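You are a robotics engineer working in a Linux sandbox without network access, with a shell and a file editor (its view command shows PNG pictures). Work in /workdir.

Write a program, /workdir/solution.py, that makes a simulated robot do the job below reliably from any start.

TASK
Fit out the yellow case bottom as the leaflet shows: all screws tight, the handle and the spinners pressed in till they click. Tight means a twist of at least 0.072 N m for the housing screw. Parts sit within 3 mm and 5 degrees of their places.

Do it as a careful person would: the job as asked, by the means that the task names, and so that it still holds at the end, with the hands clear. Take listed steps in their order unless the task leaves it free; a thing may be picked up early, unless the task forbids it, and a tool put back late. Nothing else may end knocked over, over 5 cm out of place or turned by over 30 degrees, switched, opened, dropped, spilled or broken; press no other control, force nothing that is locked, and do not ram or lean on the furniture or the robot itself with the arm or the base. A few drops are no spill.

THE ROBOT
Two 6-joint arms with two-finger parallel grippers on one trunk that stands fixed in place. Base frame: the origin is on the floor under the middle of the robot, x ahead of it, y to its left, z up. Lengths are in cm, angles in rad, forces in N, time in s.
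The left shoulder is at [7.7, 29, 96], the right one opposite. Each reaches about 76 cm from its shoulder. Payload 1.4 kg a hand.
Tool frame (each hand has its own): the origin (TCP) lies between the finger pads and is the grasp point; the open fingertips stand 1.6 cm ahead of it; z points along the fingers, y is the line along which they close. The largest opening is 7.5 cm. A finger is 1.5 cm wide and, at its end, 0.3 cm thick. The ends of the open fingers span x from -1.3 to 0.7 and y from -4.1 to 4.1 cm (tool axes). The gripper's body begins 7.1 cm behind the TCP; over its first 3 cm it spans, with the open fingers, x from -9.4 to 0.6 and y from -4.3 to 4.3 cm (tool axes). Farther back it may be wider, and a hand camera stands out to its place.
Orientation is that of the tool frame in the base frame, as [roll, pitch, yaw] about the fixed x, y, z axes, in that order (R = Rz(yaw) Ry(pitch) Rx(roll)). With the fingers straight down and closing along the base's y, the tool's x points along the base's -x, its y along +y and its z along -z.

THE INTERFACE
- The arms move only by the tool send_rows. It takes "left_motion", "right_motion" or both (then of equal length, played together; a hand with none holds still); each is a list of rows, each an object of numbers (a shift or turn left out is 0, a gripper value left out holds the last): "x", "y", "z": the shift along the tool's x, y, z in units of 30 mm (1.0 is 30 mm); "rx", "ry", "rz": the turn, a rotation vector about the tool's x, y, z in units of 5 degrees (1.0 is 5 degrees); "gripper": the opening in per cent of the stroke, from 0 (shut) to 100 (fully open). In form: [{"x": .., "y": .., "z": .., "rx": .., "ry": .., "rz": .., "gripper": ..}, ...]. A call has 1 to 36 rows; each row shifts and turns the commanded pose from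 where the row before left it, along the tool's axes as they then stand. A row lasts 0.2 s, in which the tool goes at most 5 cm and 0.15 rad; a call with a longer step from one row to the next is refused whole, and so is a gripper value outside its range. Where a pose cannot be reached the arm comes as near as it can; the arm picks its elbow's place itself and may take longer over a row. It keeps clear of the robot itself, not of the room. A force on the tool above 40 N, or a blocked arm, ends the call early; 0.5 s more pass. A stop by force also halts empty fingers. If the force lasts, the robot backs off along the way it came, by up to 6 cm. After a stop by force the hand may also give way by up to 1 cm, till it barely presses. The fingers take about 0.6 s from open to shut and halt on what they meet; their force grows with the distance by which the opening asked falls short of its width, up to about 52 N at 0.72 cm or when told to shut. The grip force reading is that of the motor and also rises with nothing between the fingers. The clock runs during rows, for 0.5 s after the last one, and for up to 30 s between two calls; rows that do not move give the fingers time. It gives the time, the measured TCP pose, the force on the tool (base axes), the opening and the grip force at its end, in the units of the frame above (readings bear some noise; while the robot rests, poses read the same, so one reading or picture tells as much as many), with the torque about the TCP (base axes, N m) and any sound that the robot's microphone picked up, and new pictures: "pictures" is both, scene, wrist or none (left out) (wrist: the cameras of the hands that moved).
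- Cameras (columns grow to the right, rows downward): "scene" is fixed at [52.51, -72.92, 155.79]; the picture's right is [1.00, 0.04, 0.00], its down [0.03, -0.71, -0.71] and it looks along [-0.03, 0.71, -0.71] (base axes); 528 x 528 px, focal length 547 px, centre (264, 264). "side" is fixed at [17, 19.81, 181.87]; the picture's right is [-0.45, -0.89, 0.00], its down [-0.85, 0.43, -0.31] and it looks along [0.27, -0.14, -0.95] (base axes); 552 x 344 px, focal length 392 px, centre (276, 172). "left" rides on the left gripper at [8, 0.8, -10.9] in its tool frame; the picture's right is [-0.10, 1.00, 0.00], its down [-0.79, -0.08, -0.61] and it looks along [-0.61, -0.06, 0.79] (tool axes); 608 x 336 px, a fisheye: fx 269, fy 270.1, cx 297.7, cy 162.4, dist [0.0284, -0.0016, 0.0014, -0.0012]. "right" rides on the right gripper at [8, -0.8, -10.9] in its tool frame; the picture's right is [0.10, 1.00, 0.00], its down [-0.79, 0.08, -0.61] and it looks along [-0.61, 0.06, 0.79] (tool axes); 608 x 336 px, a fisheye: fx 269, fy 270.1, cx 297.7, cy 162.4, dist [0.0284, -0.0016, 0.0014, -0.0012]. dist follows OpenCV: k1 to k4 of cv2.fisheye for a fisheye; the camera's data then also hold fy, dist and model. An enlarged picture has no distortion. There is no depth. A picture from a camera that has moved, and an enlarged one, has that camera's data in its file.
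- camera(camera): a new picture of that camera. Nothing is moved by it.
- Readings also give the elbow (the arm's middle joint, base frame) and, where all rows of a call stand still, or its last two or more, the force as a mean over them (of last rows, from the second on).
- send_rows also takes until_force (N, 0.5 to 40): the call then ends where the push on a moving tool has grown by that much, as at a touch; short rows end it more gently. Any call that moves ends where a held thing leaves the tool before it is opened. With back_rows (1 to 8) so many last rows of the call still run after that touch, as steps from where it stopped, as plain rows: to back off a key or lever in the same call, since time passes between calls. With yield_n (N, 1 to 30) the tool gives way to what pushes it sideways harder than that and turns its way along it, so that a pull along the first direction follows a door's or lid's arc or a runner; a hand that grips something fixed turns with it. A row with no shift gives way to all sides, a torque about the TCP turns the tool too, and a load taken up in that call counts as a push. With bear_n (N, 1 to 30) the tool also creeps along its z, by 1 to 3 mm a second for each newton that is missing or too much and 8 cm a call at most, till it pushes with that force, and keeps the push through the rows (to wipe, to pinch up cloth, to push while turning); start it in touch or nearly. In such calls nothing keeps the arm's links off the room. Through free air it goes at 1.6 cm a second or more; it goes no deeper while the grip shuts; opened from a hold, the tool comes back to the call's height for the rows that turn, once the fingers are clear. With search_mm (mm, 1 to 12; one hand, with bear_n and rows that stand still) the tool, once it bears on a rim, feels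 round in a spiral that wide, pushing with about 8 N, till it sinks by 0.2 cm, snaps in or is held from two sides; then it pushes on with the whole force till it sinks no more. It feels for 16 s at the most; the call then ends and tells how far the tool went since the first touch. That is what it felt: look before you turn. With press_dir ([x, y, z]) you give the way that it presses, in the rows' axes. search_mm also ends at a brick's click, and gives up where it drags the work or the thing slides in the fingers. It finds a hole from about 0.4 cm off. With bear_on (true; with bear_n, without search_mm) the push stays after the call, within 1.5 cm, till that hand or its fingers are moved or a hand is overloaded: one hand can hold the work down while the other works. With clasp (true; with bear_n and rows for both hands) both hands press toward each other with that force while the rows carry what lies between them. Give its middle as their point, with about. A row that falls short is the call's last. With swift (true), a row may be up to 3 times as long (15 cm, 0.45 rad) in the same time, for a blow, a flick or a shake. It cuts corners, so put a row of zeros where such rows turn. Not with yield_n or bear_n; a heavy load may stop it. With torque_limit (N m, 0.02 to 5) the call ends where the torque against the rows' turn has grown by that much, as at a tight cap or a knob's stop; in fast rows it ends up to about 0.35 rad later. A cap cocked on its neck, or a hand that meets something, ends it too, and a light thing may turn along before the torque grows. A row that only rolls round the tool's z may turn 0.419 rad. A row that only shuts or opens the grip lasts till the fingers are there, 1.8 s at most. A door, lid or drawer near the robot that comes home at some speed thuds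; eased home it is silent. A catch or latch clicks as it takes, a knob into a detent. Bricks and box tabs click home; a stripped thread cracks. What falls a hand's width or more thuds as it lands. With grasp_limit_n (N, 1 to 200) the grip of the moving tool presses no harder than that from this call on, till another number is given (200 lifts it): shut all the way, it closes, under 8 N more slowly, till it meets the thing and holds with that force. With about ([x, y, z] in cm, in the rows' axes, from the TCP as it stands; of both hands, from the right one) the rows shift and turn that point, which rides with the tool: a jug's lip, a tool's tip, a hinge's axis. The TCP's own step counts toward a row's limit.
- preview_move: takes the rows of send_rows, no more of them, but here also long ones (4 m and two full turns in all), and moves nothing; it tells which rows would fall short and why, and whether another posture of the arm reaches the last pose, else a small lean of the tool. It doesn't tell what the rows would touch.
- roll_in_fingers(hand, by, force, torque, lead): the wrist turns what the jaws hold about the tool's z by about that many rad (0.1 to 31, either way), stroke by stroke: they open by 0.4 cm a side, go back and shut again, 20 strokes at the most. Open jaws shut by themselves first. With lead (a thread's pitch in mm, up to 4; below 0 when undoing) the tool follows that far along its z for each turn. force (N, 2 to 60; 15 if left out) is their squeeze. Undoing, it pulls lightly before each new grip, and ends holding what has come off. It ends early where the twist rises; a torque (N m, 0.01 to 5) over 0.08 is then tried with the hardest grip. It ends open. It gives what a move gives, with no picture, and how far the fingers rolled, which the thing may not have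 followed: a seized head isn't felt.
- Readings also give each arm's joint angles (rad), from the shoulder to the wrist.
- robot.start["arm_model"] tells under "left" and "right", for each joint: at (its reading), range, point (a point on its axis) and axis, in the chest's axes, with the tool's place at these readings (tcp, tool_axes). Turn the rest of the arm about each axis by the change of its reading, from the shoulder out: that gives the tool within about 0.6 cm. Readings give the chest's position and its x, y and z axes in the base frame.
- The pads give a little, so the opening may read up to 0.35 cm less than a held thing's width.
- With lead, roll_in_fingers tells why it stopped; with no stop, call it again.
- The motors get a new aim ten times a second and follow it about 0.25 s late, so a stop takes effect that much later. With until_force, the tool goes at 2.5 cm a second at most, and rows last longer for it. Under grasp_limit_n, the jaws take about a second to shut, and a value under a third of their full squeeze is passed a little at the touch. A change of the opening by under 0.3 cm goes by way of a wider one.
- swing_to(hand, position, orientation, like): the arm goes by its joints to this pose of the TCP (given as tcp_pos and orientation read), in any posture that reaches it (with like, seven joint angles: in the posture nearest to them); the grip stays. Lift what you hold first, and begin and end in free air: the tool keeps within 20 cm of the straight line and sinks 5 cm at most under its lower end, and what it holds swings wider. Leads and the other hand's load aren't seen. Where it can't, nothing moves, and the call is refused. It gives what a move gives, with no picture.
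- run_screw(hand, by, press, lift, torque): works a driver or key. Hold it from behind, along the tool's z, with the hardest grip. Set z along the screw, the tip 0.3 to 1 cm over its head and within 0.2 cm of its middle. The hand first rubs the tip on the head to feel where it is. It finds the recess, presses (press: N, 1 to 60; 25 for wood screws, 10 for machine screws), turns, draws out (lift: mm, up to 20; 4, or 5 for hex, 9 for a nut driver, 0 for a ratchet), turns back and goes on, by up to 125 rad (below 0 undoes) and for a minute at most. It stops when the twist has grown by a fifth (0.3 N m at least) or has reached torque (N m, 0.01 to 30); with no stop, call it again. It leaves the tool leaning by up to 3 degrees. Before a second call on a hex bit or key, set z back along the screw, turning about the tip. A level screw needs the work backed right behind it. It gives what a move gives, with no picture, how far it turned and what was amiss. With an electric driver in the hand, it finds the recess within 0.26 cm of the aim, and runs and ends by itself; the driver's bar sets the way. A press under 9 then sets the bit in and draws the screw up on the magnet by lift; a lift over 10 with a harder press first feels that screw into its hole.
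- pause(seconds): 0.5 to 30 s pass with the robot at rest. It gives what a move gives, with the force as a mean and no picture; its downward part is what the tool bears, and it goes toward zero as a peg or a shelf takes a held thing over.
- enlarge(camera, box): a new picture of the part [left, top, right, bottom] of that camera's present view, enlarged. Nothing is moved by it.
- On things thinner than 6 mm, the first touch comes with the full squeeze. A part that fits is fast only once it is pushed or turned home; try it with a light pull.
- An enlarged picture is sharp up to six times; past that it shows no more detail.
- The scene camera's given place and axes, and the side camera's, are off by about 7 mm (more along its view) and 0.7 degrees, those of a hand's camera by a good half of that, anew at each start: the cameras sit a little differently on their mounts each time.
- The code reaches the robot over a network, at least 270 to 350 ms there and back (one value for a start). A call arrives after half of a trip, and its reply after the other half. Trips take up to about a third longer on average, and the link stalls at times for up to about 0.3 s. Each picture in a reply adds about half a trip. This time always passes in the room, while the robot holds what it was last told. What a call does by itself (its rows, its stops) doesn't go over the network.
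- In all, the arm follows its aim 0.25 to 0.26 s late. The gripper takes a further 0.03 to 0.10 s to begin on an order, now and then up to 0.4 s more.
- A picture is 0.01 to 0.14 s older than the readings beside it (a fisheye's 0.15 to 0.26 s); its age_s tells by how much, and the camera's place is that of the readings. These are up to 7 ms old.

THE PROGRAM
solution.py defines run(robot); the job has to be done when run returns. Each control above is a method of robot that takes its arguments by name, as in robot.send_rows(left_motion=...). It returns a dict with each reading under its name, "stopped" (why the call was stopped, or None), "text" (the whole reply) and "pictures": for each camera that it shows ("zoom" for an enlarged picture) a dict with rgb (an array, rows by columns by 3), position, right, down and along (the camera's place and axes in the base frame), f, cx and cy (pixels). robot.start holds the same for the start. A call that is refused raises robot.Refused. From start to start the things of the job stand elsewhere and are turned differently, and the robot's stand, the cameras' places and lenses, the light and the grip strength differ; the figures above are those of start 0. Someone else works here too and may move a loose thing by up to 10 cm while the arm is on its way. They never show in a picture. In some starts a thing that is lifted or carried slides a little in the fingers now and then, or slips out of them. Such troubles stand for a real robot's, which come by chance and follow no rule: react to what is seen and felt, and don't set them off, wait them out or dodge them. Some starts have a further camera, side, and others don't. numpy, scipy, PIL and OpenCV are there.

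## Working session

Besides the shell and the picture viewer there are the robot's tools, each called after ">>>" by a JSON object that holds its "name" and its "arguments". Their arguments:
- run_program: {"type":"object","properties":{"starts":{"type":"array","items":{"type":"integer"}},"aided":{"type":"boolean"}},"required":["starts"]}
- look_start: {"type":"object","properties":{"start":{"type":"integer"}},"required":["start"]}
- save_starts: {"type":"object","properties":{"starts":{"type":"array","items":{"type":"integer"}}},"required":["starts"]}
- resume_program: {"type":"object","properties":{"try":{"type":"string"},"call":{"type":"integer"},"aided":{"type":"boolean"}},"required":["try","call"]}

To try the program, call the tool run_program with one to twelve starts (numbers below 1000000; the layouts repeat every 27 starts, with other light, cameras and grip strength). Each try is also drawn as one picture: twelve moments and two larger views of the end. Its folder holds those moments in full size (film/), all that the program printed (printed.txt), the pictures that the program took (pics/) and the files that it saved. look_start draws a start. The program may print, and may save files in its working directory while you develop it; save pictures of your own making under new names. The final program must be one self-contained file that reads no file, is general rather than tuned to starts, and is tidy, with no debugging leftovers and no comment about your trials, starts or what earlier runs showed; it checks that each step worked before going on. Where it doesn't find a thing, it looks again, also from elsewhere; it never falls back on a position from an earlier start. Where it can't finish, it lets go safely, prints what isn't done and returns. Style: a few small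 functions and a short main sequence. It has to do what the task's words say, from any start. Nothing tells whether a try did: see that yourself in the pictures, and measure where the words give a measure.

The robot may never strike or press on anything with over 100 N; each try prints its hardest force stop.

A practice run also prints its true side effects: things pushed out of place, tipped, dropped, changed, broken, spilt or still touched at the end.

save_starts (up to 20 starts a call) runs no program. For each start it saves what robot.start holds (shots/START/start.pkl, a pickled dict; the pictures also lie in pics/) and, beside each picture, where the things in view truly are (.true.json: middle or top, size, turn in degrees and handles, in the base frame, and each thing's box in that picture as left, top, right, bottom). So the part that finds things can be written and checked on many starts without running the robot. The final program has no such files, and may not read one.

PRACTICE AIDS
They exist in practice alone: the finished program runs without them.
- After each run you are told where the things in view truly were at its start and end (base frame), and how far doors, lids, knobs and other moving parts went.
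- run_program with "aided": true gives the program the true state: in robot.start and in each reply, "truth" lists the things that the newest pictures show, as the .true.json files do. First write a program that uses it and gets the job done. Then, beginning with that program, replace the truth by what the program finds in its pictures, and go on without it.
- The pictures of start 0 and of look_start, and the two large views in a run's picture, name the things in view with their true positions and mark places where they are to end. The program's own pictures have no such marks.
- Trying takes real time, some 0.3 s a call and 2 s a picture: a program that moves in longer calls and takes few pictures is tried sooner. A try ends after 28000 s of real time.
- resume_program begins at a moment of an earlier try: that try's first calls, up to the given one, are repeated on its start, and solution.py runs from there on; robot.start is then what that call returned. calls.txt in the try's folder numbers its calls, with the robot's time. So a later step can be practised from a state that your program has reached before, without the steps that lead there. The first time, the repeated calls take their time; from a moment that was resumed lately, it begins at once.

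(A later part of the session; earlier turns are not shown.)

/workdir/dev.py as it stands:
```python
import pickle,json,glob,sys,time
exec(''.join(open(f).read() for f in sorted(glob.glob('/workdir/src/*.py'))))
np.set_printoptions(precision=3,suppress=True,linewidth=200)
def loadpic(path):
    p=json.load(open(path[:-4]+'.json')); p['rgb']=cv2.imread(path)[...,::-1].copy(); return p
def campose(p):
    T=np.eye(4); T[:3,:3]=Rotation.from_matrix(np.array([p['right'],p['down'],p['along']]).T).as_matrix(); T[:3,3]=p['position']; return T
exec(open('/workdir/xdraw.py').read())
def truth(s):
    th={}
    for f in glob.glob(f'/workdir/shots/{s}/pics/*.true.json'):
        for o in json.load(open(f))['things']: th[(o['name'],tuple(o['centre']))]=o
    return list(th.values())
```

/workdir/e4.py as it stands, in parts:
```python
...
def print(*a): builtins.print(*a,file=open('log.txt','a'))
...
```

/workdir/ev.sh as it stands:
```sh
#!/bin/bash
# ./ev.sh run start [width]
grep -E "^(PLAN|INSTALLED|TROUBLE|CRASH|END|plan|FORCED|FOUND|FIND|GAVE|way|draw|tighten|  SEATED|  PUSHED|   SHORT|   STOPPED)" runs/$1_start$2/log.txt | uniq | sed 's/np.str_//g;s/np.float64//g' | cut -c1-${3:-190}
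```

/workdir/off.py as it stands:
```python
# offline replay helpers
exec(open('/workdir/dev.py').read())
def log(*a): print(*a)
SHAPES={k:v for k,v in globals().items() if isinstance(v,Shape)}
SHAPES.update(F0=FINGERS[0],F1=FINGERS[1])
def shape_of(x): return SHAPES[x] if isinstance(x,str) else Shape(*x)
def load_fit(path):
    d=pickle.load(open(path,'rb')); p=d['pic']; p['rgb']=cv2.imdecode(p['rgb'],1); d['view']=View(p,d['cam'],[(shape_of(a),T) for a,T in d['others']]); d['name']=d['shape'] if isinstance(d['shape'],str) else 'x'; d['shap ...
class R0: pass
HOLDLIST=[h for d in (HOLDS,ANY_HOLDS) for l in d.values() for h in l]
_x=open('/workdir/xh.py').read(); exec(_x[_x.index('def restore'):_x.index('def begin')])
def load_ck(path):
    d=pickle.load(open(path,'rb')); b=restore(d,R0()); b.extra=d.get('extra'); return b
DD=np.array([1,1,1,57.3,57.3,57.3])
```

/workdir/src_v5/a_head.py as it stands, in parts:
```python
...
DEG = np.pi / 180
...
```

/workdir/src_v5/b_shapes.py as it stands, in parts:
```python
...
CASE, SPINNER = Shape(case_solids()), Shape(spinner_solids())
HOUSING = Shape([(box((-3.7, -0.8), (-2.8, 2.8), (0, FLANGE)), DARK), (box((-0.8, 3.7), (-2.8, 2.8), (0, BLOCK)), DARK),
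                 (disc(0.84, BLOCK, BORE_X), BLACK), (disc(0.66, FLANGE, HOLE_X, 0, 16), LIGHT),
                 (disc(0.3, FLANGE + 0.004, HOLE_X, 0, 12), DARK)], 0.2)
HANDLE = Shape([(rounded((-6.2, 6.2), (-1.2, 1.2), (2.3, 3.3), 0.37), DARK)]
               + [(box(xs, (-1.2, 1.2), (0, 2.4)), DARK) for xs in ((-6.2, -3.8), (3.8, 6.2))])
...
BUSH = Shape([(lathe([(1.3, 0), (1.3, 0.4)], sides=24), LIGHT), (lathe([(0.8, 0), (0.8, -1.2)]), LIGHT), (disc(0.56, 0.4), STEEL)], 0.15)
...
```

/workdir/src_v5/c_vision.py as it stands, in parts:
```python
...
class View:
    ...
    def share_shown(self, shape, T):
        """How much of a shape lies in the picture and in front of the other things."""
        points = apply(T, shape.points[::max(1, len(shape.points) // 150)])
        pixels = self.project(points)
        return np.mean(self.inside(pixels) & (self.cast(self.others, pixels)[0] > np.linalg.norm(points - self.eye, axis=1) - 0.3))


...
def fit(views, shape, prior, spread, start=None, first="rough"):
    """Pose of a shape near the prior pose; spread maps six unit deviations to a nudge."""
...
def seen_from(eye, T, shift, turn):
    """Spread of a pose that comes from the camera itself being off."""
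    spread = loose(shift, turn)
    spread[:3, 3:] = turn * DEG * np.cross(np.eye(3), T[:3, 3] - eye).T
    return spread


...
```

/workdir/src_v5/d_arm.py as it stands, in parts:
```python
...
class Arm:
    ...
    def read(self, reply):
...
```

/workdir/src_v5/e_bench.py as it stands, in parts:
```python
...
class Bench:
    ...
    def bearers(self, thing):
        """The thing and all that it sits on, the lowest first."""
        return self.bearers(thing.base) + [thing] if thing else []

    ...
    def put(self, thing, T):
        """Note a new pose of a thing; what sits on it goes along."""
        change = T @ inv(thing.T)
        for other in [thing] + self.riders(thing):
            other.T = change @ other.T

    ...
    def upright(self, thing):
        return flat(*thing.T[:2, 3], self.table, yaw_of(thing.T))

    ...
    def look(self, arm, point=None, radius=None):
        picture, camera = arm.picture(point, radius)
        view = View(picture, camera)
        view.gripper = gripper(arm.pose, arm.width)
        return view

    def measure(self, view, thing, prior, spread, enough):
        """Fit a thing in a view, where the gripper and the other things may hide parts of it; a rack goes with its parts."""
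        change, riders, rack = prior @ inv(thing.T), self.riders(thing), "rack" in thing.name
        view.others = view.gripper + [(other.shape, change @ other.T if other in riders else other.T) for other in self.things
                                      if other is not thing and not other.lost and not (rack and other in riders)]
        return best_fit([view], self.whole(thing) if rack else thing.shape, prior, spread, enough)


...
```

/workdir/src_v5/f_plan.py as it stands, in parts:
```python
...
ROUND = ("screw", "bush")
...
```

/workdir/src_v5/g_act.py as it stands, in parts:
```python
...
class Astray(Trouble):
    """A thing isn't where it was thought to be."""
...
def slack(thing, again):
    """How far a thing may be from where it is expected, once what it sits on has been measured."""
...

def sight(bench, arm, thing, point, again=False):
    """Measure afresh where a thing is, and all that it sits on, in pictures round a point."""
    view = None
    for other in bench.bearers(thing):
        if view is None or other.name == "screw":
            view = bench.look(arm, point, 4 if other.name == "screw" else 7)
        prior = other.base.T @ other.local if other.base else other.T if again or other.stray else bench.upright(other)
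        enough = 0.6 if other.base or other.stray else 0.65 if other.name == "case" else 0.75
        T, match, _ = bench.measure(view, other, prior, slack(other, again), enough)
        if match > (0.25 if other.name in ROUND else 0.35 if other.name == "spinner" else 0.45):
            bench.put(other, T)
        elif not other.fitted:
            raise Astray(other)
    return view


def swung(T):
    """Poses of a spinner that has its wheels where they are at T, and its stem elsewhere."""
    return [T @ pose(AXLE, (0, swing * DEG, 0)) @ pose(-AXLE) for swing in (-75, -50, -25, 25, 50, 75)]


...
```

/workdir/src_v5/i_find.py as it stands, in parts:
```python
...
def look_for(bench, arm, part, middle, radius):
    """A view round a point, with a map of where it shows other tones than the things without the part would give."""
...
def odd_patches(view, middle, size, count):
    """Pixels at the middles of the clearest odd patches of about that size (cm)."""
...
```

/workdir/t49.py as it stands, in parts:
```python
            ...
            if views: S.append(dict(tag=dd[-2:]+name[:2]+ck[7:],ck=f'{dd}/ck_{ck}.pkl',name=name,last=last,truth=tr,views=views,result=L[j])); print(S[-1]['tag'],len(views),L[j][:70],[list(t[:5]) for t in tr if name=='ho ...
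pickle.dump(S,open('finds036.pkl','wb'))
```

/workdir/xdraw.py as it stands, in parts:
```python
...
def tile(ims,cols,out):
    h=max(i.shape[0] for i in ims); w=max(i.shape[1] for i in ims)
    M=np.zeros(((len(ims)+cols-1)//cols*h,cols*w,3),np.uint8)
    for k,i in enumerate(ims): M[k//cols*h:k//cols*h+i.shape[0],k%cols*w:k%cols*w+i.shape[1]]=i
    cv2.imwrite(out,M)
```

View /workdir/pics/m.png

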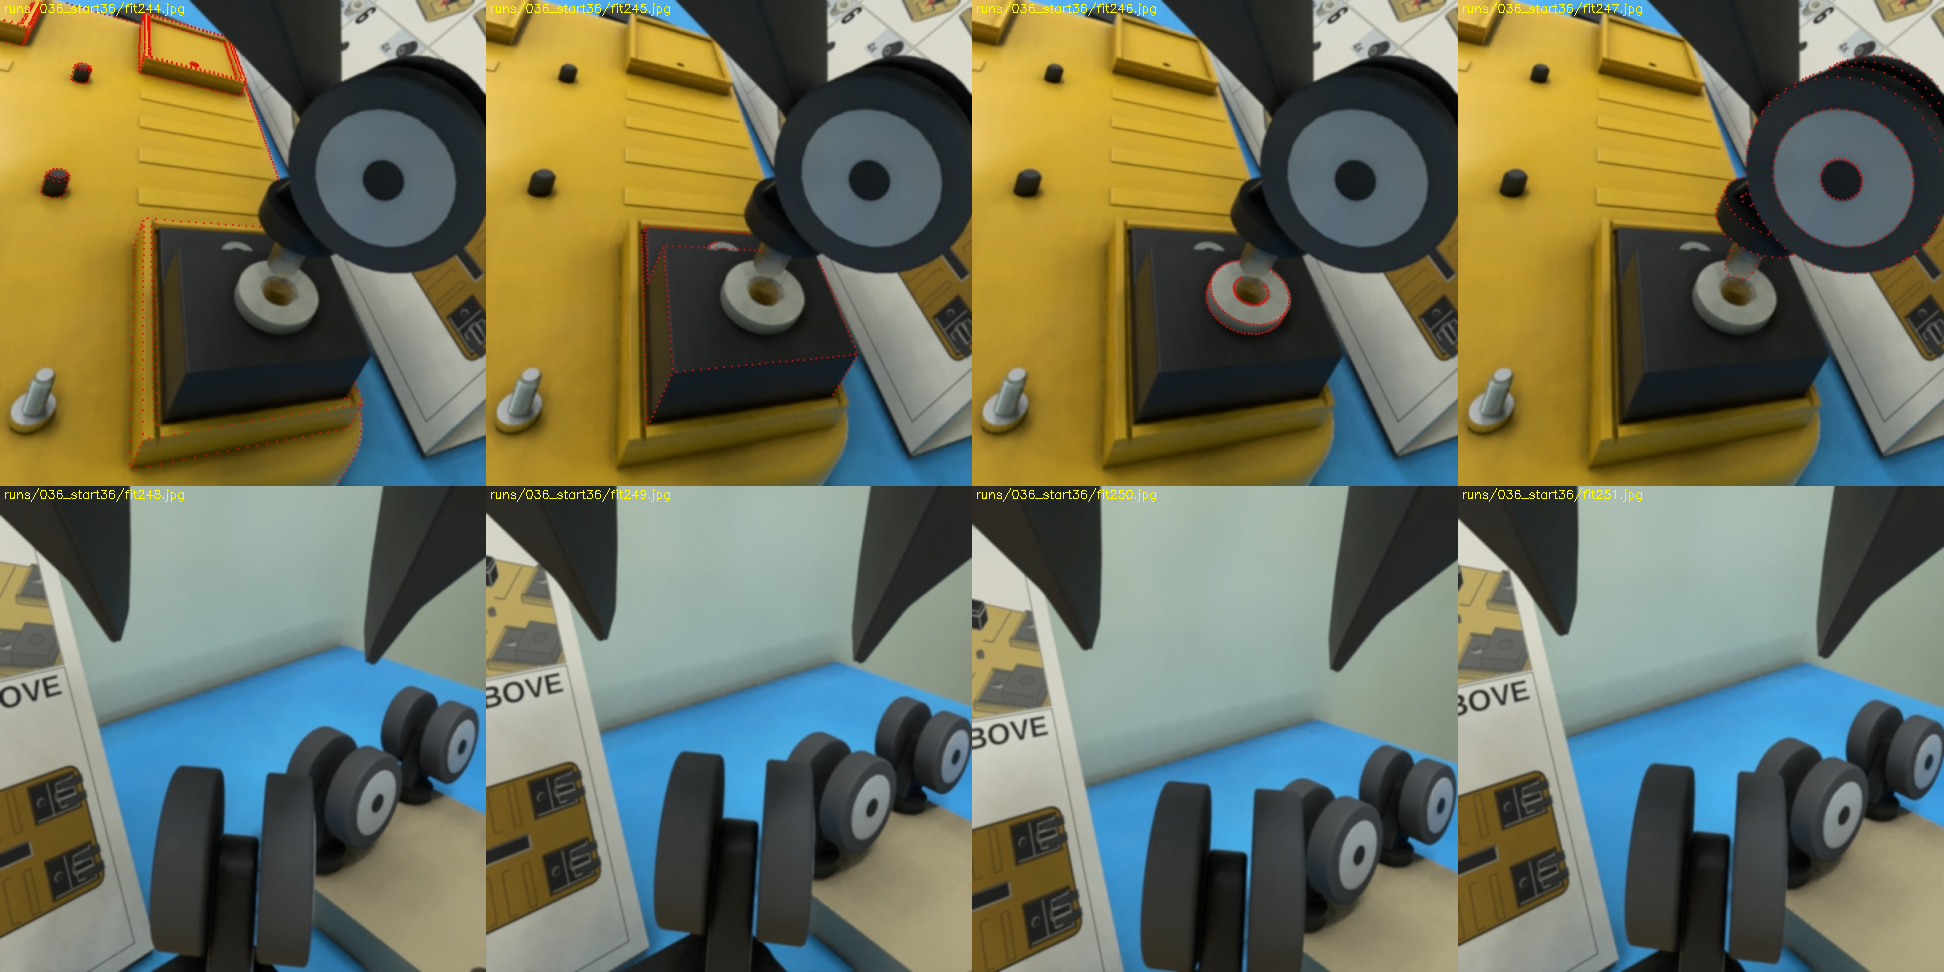

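```bash
cd /workdir; cat > t50.py <<'E'
__name__='x'; exec(open('/workdir/off.py').read())
import re
rows=[]
for dd in sorted(glob.glob('runs/036_*')):
    for l in open(dd+'/log.txt'):
        m=re.match(r'   fit(\d+) (CASE|HOUSING|BUSH|SPINNER|HANDLE) t=(\d+) m=([\d.]+)',l)
        if m and m[2]=='CASE':
            d=load_fit(f'{dd}/fit{m[1]}.pkl'); rows.append((d['view'].share_shown(d['shape'],d['res'][0]),float(m[4]),np.sqrt(np.diag(d['res'][2]))[:3].max(),dd[-2:],m[1]))
rows.sort(); print(len(rows))
for r in rows[:40]: print('%.3f %.2f %.3f'%r[:3],r[3:])
print(np.percentile([r[0] for r in rows],[10,25,50,75]))
E
time python3 t50.py
```

```text
404
0.000 0.00 0.500 ('36', '248')
0.000 0.00 0.500 ('36', '249')
0.000 0.00 0.500 ('36', '250')
0.000 0.00 0.500 ('36', '251')
0.000 0.00 0.500 ('36', '252')
0.000 0.00 0.500 ('36', '253')
0.000 0.00 0.500 ('36', '254')
0.000 0.00 0.500 ('36', '255')
0.000 0.00 0.500 ('36', '256')
0.000 0.00 0.500 ('36', '257')
0.000 0.00 0.500 ('36', '258')
0.000 0.00 0.500 ('36', '259')
0.000 0.00 0.500 ('37', '204')
0.060 0.78 0.078 ('29', '1190')
0.086 0.80 0.039 ('37', '143')
0.086 0.81 0.219 ('29', '254')
0.093 0.78 0.063 ('29', '074')
0.099 0.70 0.054 ('39', '061')
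0.099 0.85 0.038 ('37', '023')
0.106 0.73 0.065 ('39', '067')
0.106 0.81 0.035 ('39', '020')
0.113 0.68 0.042 ('36', '027')
0.113 0.74 0.048 ('32', '064')
0.113 0.79 0.144 ('29', '321')
0.113 0.83 0.033 ('32', '020')
0.113 0.83 0.036 ('37', '146')
0.113 0.85 0.035 ('34', '020')
0.119 0.61 0.062 ('32', '058')
0.119 0.68 0.057 ('39', '064')
0.119 0.69 0.043 ('32', '061')
0.119 0.72 0.035 ('39', '076')
0.119 0.74 0.046 ('32', '071')
0.119 0.77 0.272 ('29', '579')
0.119 0.80 0.029 ('32', '022')
0.119 0.83 0.031 ('37', '025')
0.119 0.86 0.038 ('37', '149')
0.119 0.93 0.260 ('29', '927')
0.126 0.68 0.047 ('31', '143')
0.126 0.68 0.050 ('32', '074')
0.126 0.69 0.057 ('32', '048')
[0.126 0.179 0.321 0.722]
real	0m16.473s
user	0m16.144s
sys	0m0.412s
```

```bash
cd /workdir; cat t48.py; cat t46.py; cat t45.py | head -60
```

```text
__name__='x'; exec(open('/workdir/off.py').read())
ims=[]
for k in range(537,544):
    d=load_fit(f'runs/036_start28/fit{k}.pkl'); T,m,_=d['res']; o=Outline(d['view'],SPINNER,T,5000); n=len(o.points)
    print(k,m,n,(m-.4)*n, o.agreement(d['view'].project(apply(T,o.points)),2)); ims.append(cv2.resize(draw(d['view'],[(SPINNER,T)],1,True),(400,400)))
tile(ims,4,'pics/m.png')
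# regrasp planner on random fallen poses
__name__='x'; exec(open('/workdir/off.py').read())
LOG=[]
def log(*a): LOG.append(' '.join(map(str,a)))
def state(s,name):
    b=load_ck(f'runs/035_start{s}/ck_survey.pkl'); b.robot.start['pictures']['scene']=pickle.load(open(f'shots/{s}/start.pkl','rb'))['pictures']['scene']
    for t in b.things: t.__dict__.update(spot=None,taken=False,lost=False,stray=False)
    case=b.named('case')[0]
    def fit_(p,base,local): p.base,p.local,p.T,p.fitted=base,local,base.T@local,True
    order=['housing','screw','handle','bush','spinner']; n=order.index(name); H=b.named('housing'); B=b.named('bush')
    if n>0:
        for h,k in zip(H,(2,3,0,1)): fit_(h,case,POCKETS[k])
    if n>1:
        for p,h in zip(b.named('screw'),H): fit_(p,h,flat(HOLE_X,0,FLANGE))
    if n>2: fit_(b.named('handle')[0],case,flat(z=DECK))
    if n>3:
        for p,h in zip(B,H): fit_(p,h,flat(BORE_X,0,BLOCK))
    goals=[[Spot(case,POCKETS[k],.4) for k in (2,3,0,1)],[Spot(h,flat(HOLE_X,0,1.14),FLANGE) for h in H],[Spot(case,flat(z=DECK),.9)]*4,[Spot(h,flat(BORE_X,0,BLOCK+.3),.9) for h in H],[Spot(x,flat(z=.4),1.8) for x in B]][n]
    return b,goals
def chain(b,part,goal):
    for hop in range(6):
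        part,arm,hold,tilt,spot,turn=plan(b,[part],goal)
        part.T=spot.T@turn; part.base=spot.base; part.local=inv(spot.base.T)@part.T if spot.base else None; part.stray=not spot.base
        if spot is goal: return hop+1
    return 99
if len(sys.argv)>1:
  name=sys.argv[1]; rng=np.random.default_rng(int(sys.argv[3]) if len(sys.argv)>3 else 0); ok=0
  for i in range(int(sys.argv[2])):
    s=int(rng.choice([1,2,3,5,7,8,10,12,14,15,16])); b,goals=state(s,name); g=int(rng.integers(4)); part=b.named(name)[g%len(b.named(name))]; goal=goals[g]
    if name not in('housing','handle'):
        for p,gg in zip(b.named(name)[:g],goals): p.base,p.local,p.T,p.fitted=gg.base,gg.local,gg.T,True
    R=list(rests(part))
    while True:
        u=rng.choice([0,rng.random(),rng.random(),1]); xy=part.T[:2,3]*(1-u)+goal.T[:2,3]*u+rng.normal(0,2.5,2); k=int(rng.integers(len(R))) if name=='spinner' else int(rng.integers(2)) if name in ROUND else 0
        T=flat(*xy,95,rng.uniform(0,6.28))@R[k][0]; P=apply(T,part.shape.points[::3]); hs=np.arange(0,25,.02); c=b.clearance(P[None]-hs[:,None,None]*UP,[part]); T=raised(T,-hs[np.argmax(c<0)-1])
        low=apply(T,part.shape.points)[:,2].min(); under=b.clearance(np.r_[apply(T,(part.shape.low+part.shape.high)/2)[:2],low][None],[part])
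        if under<.1 and low<b.table+7.1: break
    part.T,part.base,part.stray,part.taken=T,None,True,True; del LOG[:]; t=time.time()
    try: n=chain(b,part,goal); ok+=n<99
    except Trouble as e: n='FAIL'
    print(i,s,'goal',g,'rest',k,'at',T[:3,3].round(1),'h %.1f'%(low-b.table),'in case',apply(inv(b.named('case')[0].T),T[:3,3])[:2].round(1),'axis',T[:3,2].round(1),'hops',n,'%.0fs'%(time.time()-t),flush=True)
    if len(sys.argv)>4:
        for l in LOG: print('      ',l)
  print('ok',ok)
# finder + planner on the stored drops
__name__='x'; exec(open('/workdir/off.py').read())
_t=open('/workdir/t42.py').read(); exec(_t[_t.index('def samples'):_t.index('def whole')])
def snap(*a): pass
ims=[]
for tag,b,d in samples(sys.argv[1:]):
    b.robot.start['pictures']['scene']=pickle.load(open('shots/%s/start.pkl'%tag.split('/')[0],'rb'))['pictures']['scene']
    for t in b.things: t.__dict__.update(spot=None,taken=False,lost=False,stray=False)
    name=d['name']; part=b.add(name,SHAPES[name.upper()],d['at']); part.lost=True
    views=[mkview(d['pics'][2]),mkview(d['pics'][1])]; v=views[1]; b.look=lambda *a:views.pop(); b.travel=lambda *a:0
    seats=[s for s in stands(b,part,True) if s.depth]
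    t=time.time(); print(tag,name); score,T=search(b,b.left,part,np.r_[part.T[:2,3],b.table+2],0,seats); note_found(b,part,T,seats); t1=time.time()-t
    tr=[o for o in d['truth'] if o['name'].endswith(name)]; c=apply(T,(part.shape.low+part.shape.high)/2)
    o=min(tr,key=lambda o:np.linalg.norm(c-o['centre'])) if tr else None
    print('  score %.2f'%score,'lean %.0f'%(np.arccos(T[2,2])/DEG),c,'truth',o and (o['centre'],o['tilt']),'in',part.base and part.base.name,'%.0fs'%t1)
    F=T; c=v.project(c); h=40 if name=='screw' else 60 if name=='bush' else 150; c=np.clip(c,h,608-h)
    ims.append(cv2.putText(cv2.resize(draw(v,[(part.shape,F)],3 if h<100 else 1,True,(c[0]-h,c[1]-h,c[0]+h,c[1]+h)),(200,200)),tag,(3,15),0,.5,(0,0,255),2))
    pickle.dump((part.T,score),open('/tmp/found_%s.pkl'%tag.replace('/','_'),'wb'))
tile(ims,7,'pics/m_%s.png'%sys.argv[1])
```

```bash
cd /workdir; for s in 27 28 31 32 34 36; do echo == $s; ./ev.sh 036 $s 150 | grep -v "^plan housing\|^plan bush\|SEATED\|PUSHED" | awk '!s[$0]++' | head -32; done
```

```text
== 27
PLAN 3 {('screw'): [(0.633558995301951)], ('spinner'): [(0.170246632769574)], ('housing'): [(1.0)]}
FORCED DROP housing 1.0 [48.56 15.61 81.11]
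TROUBLE forced drop
FIND housing [48.56 15.61 75.  ]
FOUND 3.55 [48.35 16.15 79.28] lean 1 in None
INSTALLED housing t 269.6 setbacks 1
plan screw [ 40.21 -38.03  75.55] -> [48.89 12.92 79.96] housing goal right Hold tilt 36 tool z [ 0.58  0.11 -0.81] [ 0.39  0.44 -0.81] incline 0.00 c
FORCED DROP screw 0.633558995301951 [54.89 -9.98 83.14]
FIND screw [54.89 -9.98 75.  ]
FOUND 2.35 [56.01 -8.44 78.45] lean 79 in None
plan screw [56.01 -8.44 78.45] -> [49.08 12.9  79.94] housing goal left AnyHold tilt -30 tool z [ 0.17 -0.73 -0.66] [ 0.33  0.38 -0.87] incline 0.00 c
INSTALLED screw t 449.6 setbacks 1
INSTALLED bush t 571.2 setbacks 0
plan spinner [ 55.73 -31.11  76.25] -> [49.04 16.94 81.95] bush  right Hold tilt 45 tool z [ 0.62 -0.35 -0.71] [ 0.52  0.48 -0.7 ] incline 0.03 cost 4
FORCED DROP spinner 0.170246632769574 [ 55.12 -30.37  84.92]
FIND spinner [ 55.12 -30.37  75.  ]
FOUND 3.12 [ 41.51 -31.42  75.95] lean 85 in None
TROUBLE no way to bring a spinner to its place
GAVE UP spinner a spinner could not be fitted
END 769.5
== 28
PLAN 1 {('spinner'): [(0.0)], ('handle'): [(0.0)], ('screw'): [(0.22636430700304425)]}
INSTALLED housing t 183.4 setbacks 0
plan screw [ 35.33 -35.24  75.73] -> [50.23 -8.75 80.26] housing goal right Hold tilt 21 tool z [ 0.36  0.04 -0.93] [ 0.33  0.14 -0.93] incline -0.00 
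FORCED DROP screw 0.22636430700304425 [ 36.66 -34.53  84.63]
TROUBLE forced drop
FIND screw [ 36.66 -34.53  75.18]
   SHORT [('right hand out of reach, approached as far as the arm can', "row 12 (row 12: the arm would meet the robot's body; short by 0.7 cm and 0.01
TROUBLE the right arm fell short
   SHORT [('right hand out of reach, approached as far as the arm can', "row 12 (row 12: the arm would meet the robot's body; short by 0.6 cm and 0.01
FOUND 2.52 [ 36.24 -31.65  77.16] lean 13 in None
plan screw [ 36.24 -31.65  77.16] -> [50.23 -8.75 80.26] housing goal right Hold tilt 15 tool z [ 0.07 -0.07 -1.  ] [ 0.24  0.09 -0.97] incline 0.07 c
TROUBLE the screw isn't between the fingers
plan screw [ 36.41 -31.5   76.52] -> [50.23 -8.75 80.26] housing goal right Hold tilt 21 tool z [ 0.43  0.45 -0.78] [ 0.36  0.01 -0.93] incline -0.00 
plan screw [ 35.98 -31.79  75.99] -> [50.23 -8.75 80.26] housing goal right Hold tilt 18 tool z [ 0.4   0.38 -0.83] [ 0.3  -0.1  -0.95] incline -0.00 
plan screw [ 36.15 -31.54  75.93] -> [50.23 -8.75 80.26] housing goal right Hold tilt 24 tool z [ 0.18  0.37 -0.91] [ 0.3   0.27 -0.92] incline -0.00 
INSTALLED screw t 717.6 setbacks 6
plan handle [41.03 28.64 74.18] -> [56.7   0.52 78.16] case goal left Hold tilt 51 tool z [ 0.29 -0.72 -0.63] [-0.03 -0.78 -0.63] incline 0.00 cost 4.
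FORCED DROP handle 0.0 [41.24 28.73 76.74]
FIND handle [41.24 28.73 75.18]
FOUND upright [41.16 28.7  74.18] -67.91855300640346
plan handle [41.16 28.7  74.18] -> [56.7   0.52 78.16] case goal left Hold tilt 51 tool z [ 0.29 -0.72 -0.63] [-0.03 -0.78 -0.63] incline 0.00 cost 4.
INSTALLED handle t 841.8 setbacks 1
INSTALLED bush t 936.8 setbacks 0
plan spinner [ 52.85 -34.92  76.29] -> [ 50.18 -12.68  81.63] bush goal right Hold tilt 18 tool z [-0.1  -0.26 -0.96] [ 0.3   0.09 -0.95] incline -0.0
FORCED DROP spinner 0.0 [ 52.55 -35.13  78.19]
FIND spinner [ 52.55 -35.13  75.18]
FOUND 2.65 [ 59.25 -40.29  77.56] lean 102 in None
plan spinner [ 59.25 -40.29  77.56] -> [ 50.18 -12.68  81.93] bush  right AnyHold tilt 60 tool z [ 0.27  0.62 -0.74] [ 0.61  0.62 -0.49] incline -0.04
plan spinner [ 49.78 -12.96  81.4 ] -> [ 49.78 -12.96  81.1 ] bush goal right Hold tilt 24 tool z [ 0.28 -0.29 -0.92] [ 0.39  0.11 -0.92] incline -0.0
TROUBLE the spinner isn't where it was
FIND spinner [ 50.14 -12.61  81.82]
FOUND 2.42 [ 51.36 -21.8   75.51] lean 74 in None
== 31
PLAN 0 {('housing'): [(0.02897823742951335)], ('spinner'): [(0.0)], ('screw'): [(0.1955592113206436)]}
FORCED DROP housing 0.02897823742951335 [47.93 32.55 76.54]
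TROUBLE forced drop
FIND housing [47.93 32.55 75.13]
FOUND upright [47.99 32.47 74.13] -116.87450575452495
INSTALLED housing t 297.9 setbacks 1
plan screw [ 40.96 -27.47  75.68] -> [62.42 -3.78 80.03] housing goal right Hold tilt 39 tool z [ 0.61 -0.13 -0.78] [ 0.57  0.26 -0.77] incline 0.00 c
FORCED DROP screw 0.1955592113206436 [ 43.39 -26.52  84.8 ]
FIND screw [ 43.39 -26.52  75.13]
FOUND 2.61 [ 41.36 -20.36  74.57] lean 80 in None
TROUBLE no way to bring a screw to its place
GAVE UP screw a screw could not be fitted
INSTALLED bush t 540.2 setbacks 0
plan spinner [ 56.26 -32.05  76.39] -> [62.58 -7.76 81.57] bush goal right Hold tilt 42 tool z [ 0.1  -0.64 -0.76] [ 0.61  0.28 -0.74] incline -0.00 c
FORCED DROP spinner 0.0 [ 56.53 -31.86  78.74]
FIND spinner [ 56.53 -31.86  75.13]
FOUND 3.06 [ 56.58 -32.15  76.65] lean 4 in spinner rack
plan spinner [ 56.58 -32.15  76.65] -> [62.58 -7.76 81.57] bush goal right Hold tilt 45 tool z [ 0.1  -0.65 -0.75] [ 0.65  0.3  -0.7 ] incline 0.01 co
INSTALLED spinner t 695.5 setbacks 1
END 706.0
== 32
PLAN 2 {('spinner'): [(0.0)], ('screw'): [(1.0)]}
INSTALLED housing t 190.3 setbacks 0
plan screw [ 36.65 -12.96  75.63] -> [61.2  11.   80.03] housing goal left Hold tilt 33 tool z [ 0.25 -0.49 -0.84] [ 0.54 -0.09 -0.84] incline -0.00 c
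FORCED DROP screw 1.0 [61.25 10.51 84.17]
TROUBLE forced drop
FIND screw [61.25 10.51 75.08]
FOUND 3.24 [61.46 10.2  80.65] lean 3 in None
plan screw [61.46 10.2  80.65] -> [61.3  10.73 80.18] housing goal left Hold tilt 36 tool z [ 0.56 -0.1  -0.82] [ 0.58 -0.12 -0.81] incline -0.04 cost
TROUBLE the screw doesn't go home
way on (array([61.33, 11.04, 80.01]), True)
INSTALLED screw t 389.1 setbacks 2
INSTALLED bush t 555.8 setbacks 0
TROUBLE no way to bring a spinner to its place
GAVE UP spinner a spinner could not be fitted
END 578.5
== 34
PLAN 2 {('screw'): [(0.00021295980080271733)], ('spinner'): [(0.0)]}
INSTALLED housing t 186.5 setbacks 0
plan screw [ 40.5  -22.15  75.79] -> [63.63 15.54 80.24] housing goal left Hold tilt 39 tool z [ 0.35 -0.52 -0.78] [ 0.62 -0.13 -0.77] incline -0.00 c
FORCED DROP screw 0.00021295980080271733 [ 41.08 -22.08  78.57]
TROUBLE forced drop
FIND screw [ 41.08 -22.08  75.24]
FOUND 2.23 [42.44 -4.59 74.69] lean 78 in None
plan screw [42.44 -4.59 74.69] -> [35.78 46.21 74.69] table  left AnyHold tilt -66 tool z [ 0.01 -0.21 -0.98] [ 0.15 -0.15 -0.98] incline 0.00 cost 7.
TROUBLE the screw isn't between the fingers
plan screw [42.45 -4.75 74.83] -> [35.78 46.21 74.69] table  left AnyHold tilt -60 tool z [ 0.01 -0.35 -0.94] [ 0.22 -0.22 -0.95] incline -0.00 cost 7
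plan screw [42.3  -5.01 74.98] -> [35.78 46.21 74.69] table  left AnyHold tilt -72 tool z [-0.   -0.18 -0.98] [ 0.07 -0.07 -0.99] incline -0.00 cost 9
plan screw [42.28 -5.01 74.99] -> [35.78 46.21 74.69] table  left AnyHold tilt -60 tool z [-0.01 -0.39 -0.92] [ 0.22 -0.22 -0.95] incline -0.00 cost 8
plan screw [42.06 -4.98 75.03] -> [35.78 46.21 74.69] table  left AnyHold tilt -60 tool z [-0.03 -0.37 -0.93] [ 0.22 -0.22 -0.95] incline -0.00 cost 8
plan screw [41.86 -4.97 75.02] -> [35.78 46.21 74.69] table  left AnyHold tilt -72 tool z [-0.02 -0.18 -0.98] [ 0.07 -0.07 -0.99] incline 0.00 cost 8.
   STOPPED 607.1 stopped in row 2 (left hand): the held thing left the tool; the commanded pose is now the measured one
TROUBLE stopped in row 2 (left hand): the held thing left the tool; the commanded pose is now the measured one
plan screw [41.77 -5.   74.97] -> [35.78 46.21 74.69] table  left AnyHold tilt -78 tool z [-0.01 -0.07 -1.  ] [ 0. -0. -1.] incline 0.00 cost 8.87
plan screw [41.88 -5.03 74.98] -> [35.78 46.21 74.69] table  left AnyHold tilt -66 tool z [-0.03 -0.3  -0.95] [ 0.15 -0.15 -0.98] incline -0.00 cost 9
plan screw [41.99 -5.26 75.01] -> [35.78 46.21 74.69] table  left AnyHold tilt -72 tool z [-0.02 -0.18 -0.98] [ 0.07 -0.07 -0.99] incline 0.00 cost 10
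plan screw [41.84 -5.36 75.06] -> [35.78 46.21 74.69] table  left AnyHold tilt -60 tool z [-0.06 -0.41 -0.91] [ 0.22 -0.22 -0.95] incline -0.00 cost 8
plan screw [42.05 -5.44 75.09] -> [35.78 46.21 74.69] table  left AnyHold tilt -72 tool z [-0.04 -0.18 -0.98] [ 0.07 -0.07 -0.99] incline 0.00 cost 9.
plan screw [41.92 -5.42 75.1 ] -> [35.78 46.21 74.69] table  left AnyHold tilt -72 tool z [-0.04 -0.19 -0.98] [ 0.07 -0.07 -0.99] incline 0.00 cost 9.
GAVE UP screw a screw could not be fitted
TROUBLE the bush isn't between the fingers
INSTALLED bush t 901.3 setbacks 1
TROUBLE no way to bring a spinner to its place
GAVE UP spinner a spinner could not be fitted
END 920.6
== 36
PLAN 0 {('screw'): [(0.8006667883562889)], ('spinner'): [(0.0)]}
INSTALLED housing t 242.7 setbacks 0
plan screw [ 39.18 -34.86  75.32] -> [ 60.9  -18.01  79.8 ] housing goal right Hold tilt 27 tool z [ 0.43 -0.14 -0.89] [ 0.44  0.1  -0.89] incline 0.0
FORCED DROP screw 0.8006667883562889 [ 57.94 -23.24  85.47]
TROUBLE forced drop
FIND screw [ 57.94 -23.24  74.77]
FOUND 2.67 [ 60.81 -18.33  79.43] lean 2 in housing
INSTALLED screw t 397.3 setbacks 1
INSTALLED bush t 498.0 setbacks 0
plan spinner [ 58.37 -33.13  76.23] -> [ 60.74 -21.99  81.61] bush  right Hold tilt 36 tool z [ 0.58  0.02 -0.81] [ 0.42  0.41 -0.81] incline 0.03 cos
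FORCED DROP spinner 0.0 [ 58.1  -33.44  78.09]
FIND spinner [ 58.1  -33.44  74.77]
FOUND 2.75 [ 58.7  -35.64  76.32] lean 22 in None
plan spinner [ 58.7  -35.64  76.32] -> [ 60.74 -21.99  81.61] bush  right Hold tilt 36 tool z [ 0.6  -0.28 -0.75] [ 0.42  0.41 -0.81] incline -0.37 co
plan spinner [ 60.8  -21.86  81.54] -> [ 60.8  -21.86  81.24] bush goal right Hold tilt 39 tool z [ 0.45 -0.45 -0.77] [ 0.61  0.16 -0.77] incline 0.00
TROUBLE the case isn't where it was
FIND case [55.26 -8.27 73.79]
FOUND upright [55.11 -8.04 73.77] -92.85645076195769
plan spinner [ 60.74 -21.61  81.46] -> [ 60.74 -21.61  81.16] bush goal right Hold tilt 42 tool z [ 0.47 -0.47 -0.74] [ 0.65  0.17 -0.74] incline 0.00
FIND case [55.11 -8.04 73.77]
FOUND upright [55.14 -8.02 73.77] -92.91676342621096
plan spinner [ 60.76 -21.6   81.46] -> [ 60.76 -21.6   81.16] bush goal right Hold tilt 48 tool z [ 0.52 -0.52 -0.67] [ 0.72  0.19 -0.67] incline 0.00
FIND case [55.14 -8.02 73.77]
FOUND upright [55.15 -8.02 73.77] -92.86151661950227
plan spinner [ 60.79 -21.6   81.46] -> [ 60.79 -21.6   81.16] bush goal right Hold tilt 42 tool z [ 0.47 -0.47 -0.74] [ 0.65  0.17 -0.74] incline 0.00
FIND case [55.15 -8.02 73.77]
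FOUND upright [55.14 -8.03 73.77] -92.90456752482187
plan spinner [ 60.76 -21.61  81.46] -> [ 60.76 -21.61  81.16] bush goal right Hold tilt 36 tool z [ 0.42 -0.41 -0.81] [ 0.57  0.15 -0.81] incline 0.00
FIND case [55.14 -8.03 73.77]
FOUND upright [55.13 -8.04 73.77] -92.82626487000873
plan spinner [ 60.77 -21.61  81.46] -> [ 60.77 -21.61  81.16] bush goal right Hold tilt 42 tool z [ 0.47 -0.47 -0.74] [ 0.65  0.17 -0.74] incline 0.00
FIND case [55.13 -8.04 73.77]
```

```bash
cd /workdir; python3 - <<'E'
import re
p='src/g_act.py'; s=open(p).read()
old=s[s.index('def sight(bench'):s.index('def swung')]
new='''def sight(bench, arm, thing, point, again=False):
    """Measure afresh where a thing is, and all that it sits on, in pictures round a point."""
    view, doubt = None, np.zeros((6, 6))
    for other in bench.bearers(thing):
        if view is None or other.name == "screw":
            view = bench.look(arm, point, 4 if other.name == "screw" else 7)
        prior = other.base.T @ other.local if other.base else other.T if again or other.stray else bench.upright(other)
        own, lever = slack(other, again), seen_from((other.base or other).T[:3, 3], other.T, 1, 1 / DEG)
        doubt = own @ own.T + lever @ doubt @ lever.T
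        enough = 0.6 if other.base or other.stray else 0.65 if other.name == "case" else 0.75
        T, match, covariance = bench.measure(view, other, prior, np.linalg.cholesky(doubt), enough)
        if match > (0.25 if other.name in ROUND else 0.35 if other.name == "spinner" else 0.45):
            bench.put(other, T)
            doubt = covariance
        elif not other.fitted and (other is thing or view.share_shown(other.shape, prior) > 0.05):
            raise Astray(other)
    return view


'''
s=s.replace(old,new)
open(p,'w').write(s)
E
cat > t51.py <<'E'
# finder on the finds of run 036:  t51.py name [tags]
__name__='x'; exec(open('/workdir/off.py').read())
def snap(*a): pass
QUIET=True
def log(*a):
    if not QUIET: print(*a)
def view_of(f):
    d=load_fit(f); v=d['view']; v.gripper=v.others[:3]; return v
def fallen(S):
    tr=S['truth']; name=S['name']
    bad=[t for t in tr if name=='housing' and t[2]>76 or t[4]>4 or name=='screw' and t[2]>75.3 or name=='bush' and t[2]>75.3]
    return bad[0] if bad else min(tr,key=lambda t:np.linalg.norm(t[:2]-S['last'][:2]))
def samples(name,tags=()):
    for S in pickle.load(open('finds036.pkl','rb')):
        if S['name']==name and (not tags or S['tag'] in tags) and S['tag'] not in ('28sc100','28sc141','29sp336','29sp385','29sp434','29sp483') or S['tag'] in tags:
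            b=load_ck(S['ck']); part=[t for t in b.things if t.lost or any(a.held is t for a in b.arms)][0]
            for a in b.arms: a.held=None
            part.lost=True; part.T=part.T.copy(); part.T[:3,3]=S['last']; yield S,b,part
if __name__=='x' and len(sys.argv)>1 and sys.argv[0].endswith('t51.py'):
    ims=[]
    for S,b,part in samples(sys.argv[1],sys.argv[2:]):
        v=view_of(S['views'][0]); b.look=lambda *a:v; tr=fallen(S)
        v=look_for(b,b.left,part,None,None)
        im=(255*(v.rgb[...,::-1]/255).clip(0,1)**.7).astype(np.uint8); od=cv2.cvtColor((v.odd*255).clip(0,255).astype(np.uint8),cv2.COLOR_GRAY2BGR)
        size=np.cbrt(np.prod(part.shape.high-part.shape.low))
        for k,p in enumerate(odd_patches(v,np.r_[S['last'][:2],b.table+2],size,4)): cv2.circle(od,tuple(p.astype(int)),22,(0,255-60*k,255),1)
        both=np.hstack([im[::-1,::-1],od[::-1,::-1]]); ims.append(cv2.putText(cv2.resize(both,None,fx=.75,fy=.75,interpolation=cv2.INTER_AREA),S['tag'],(3,15),0,.6,(0,0,255),2))
    tile(ims,2,'pics/m.png')
E
python3 t51.py screw 28sc179 34sc99 36sc122 37sc121 41sc127 39sc105 30sc127 27sc127
```

```text
(no output)
```

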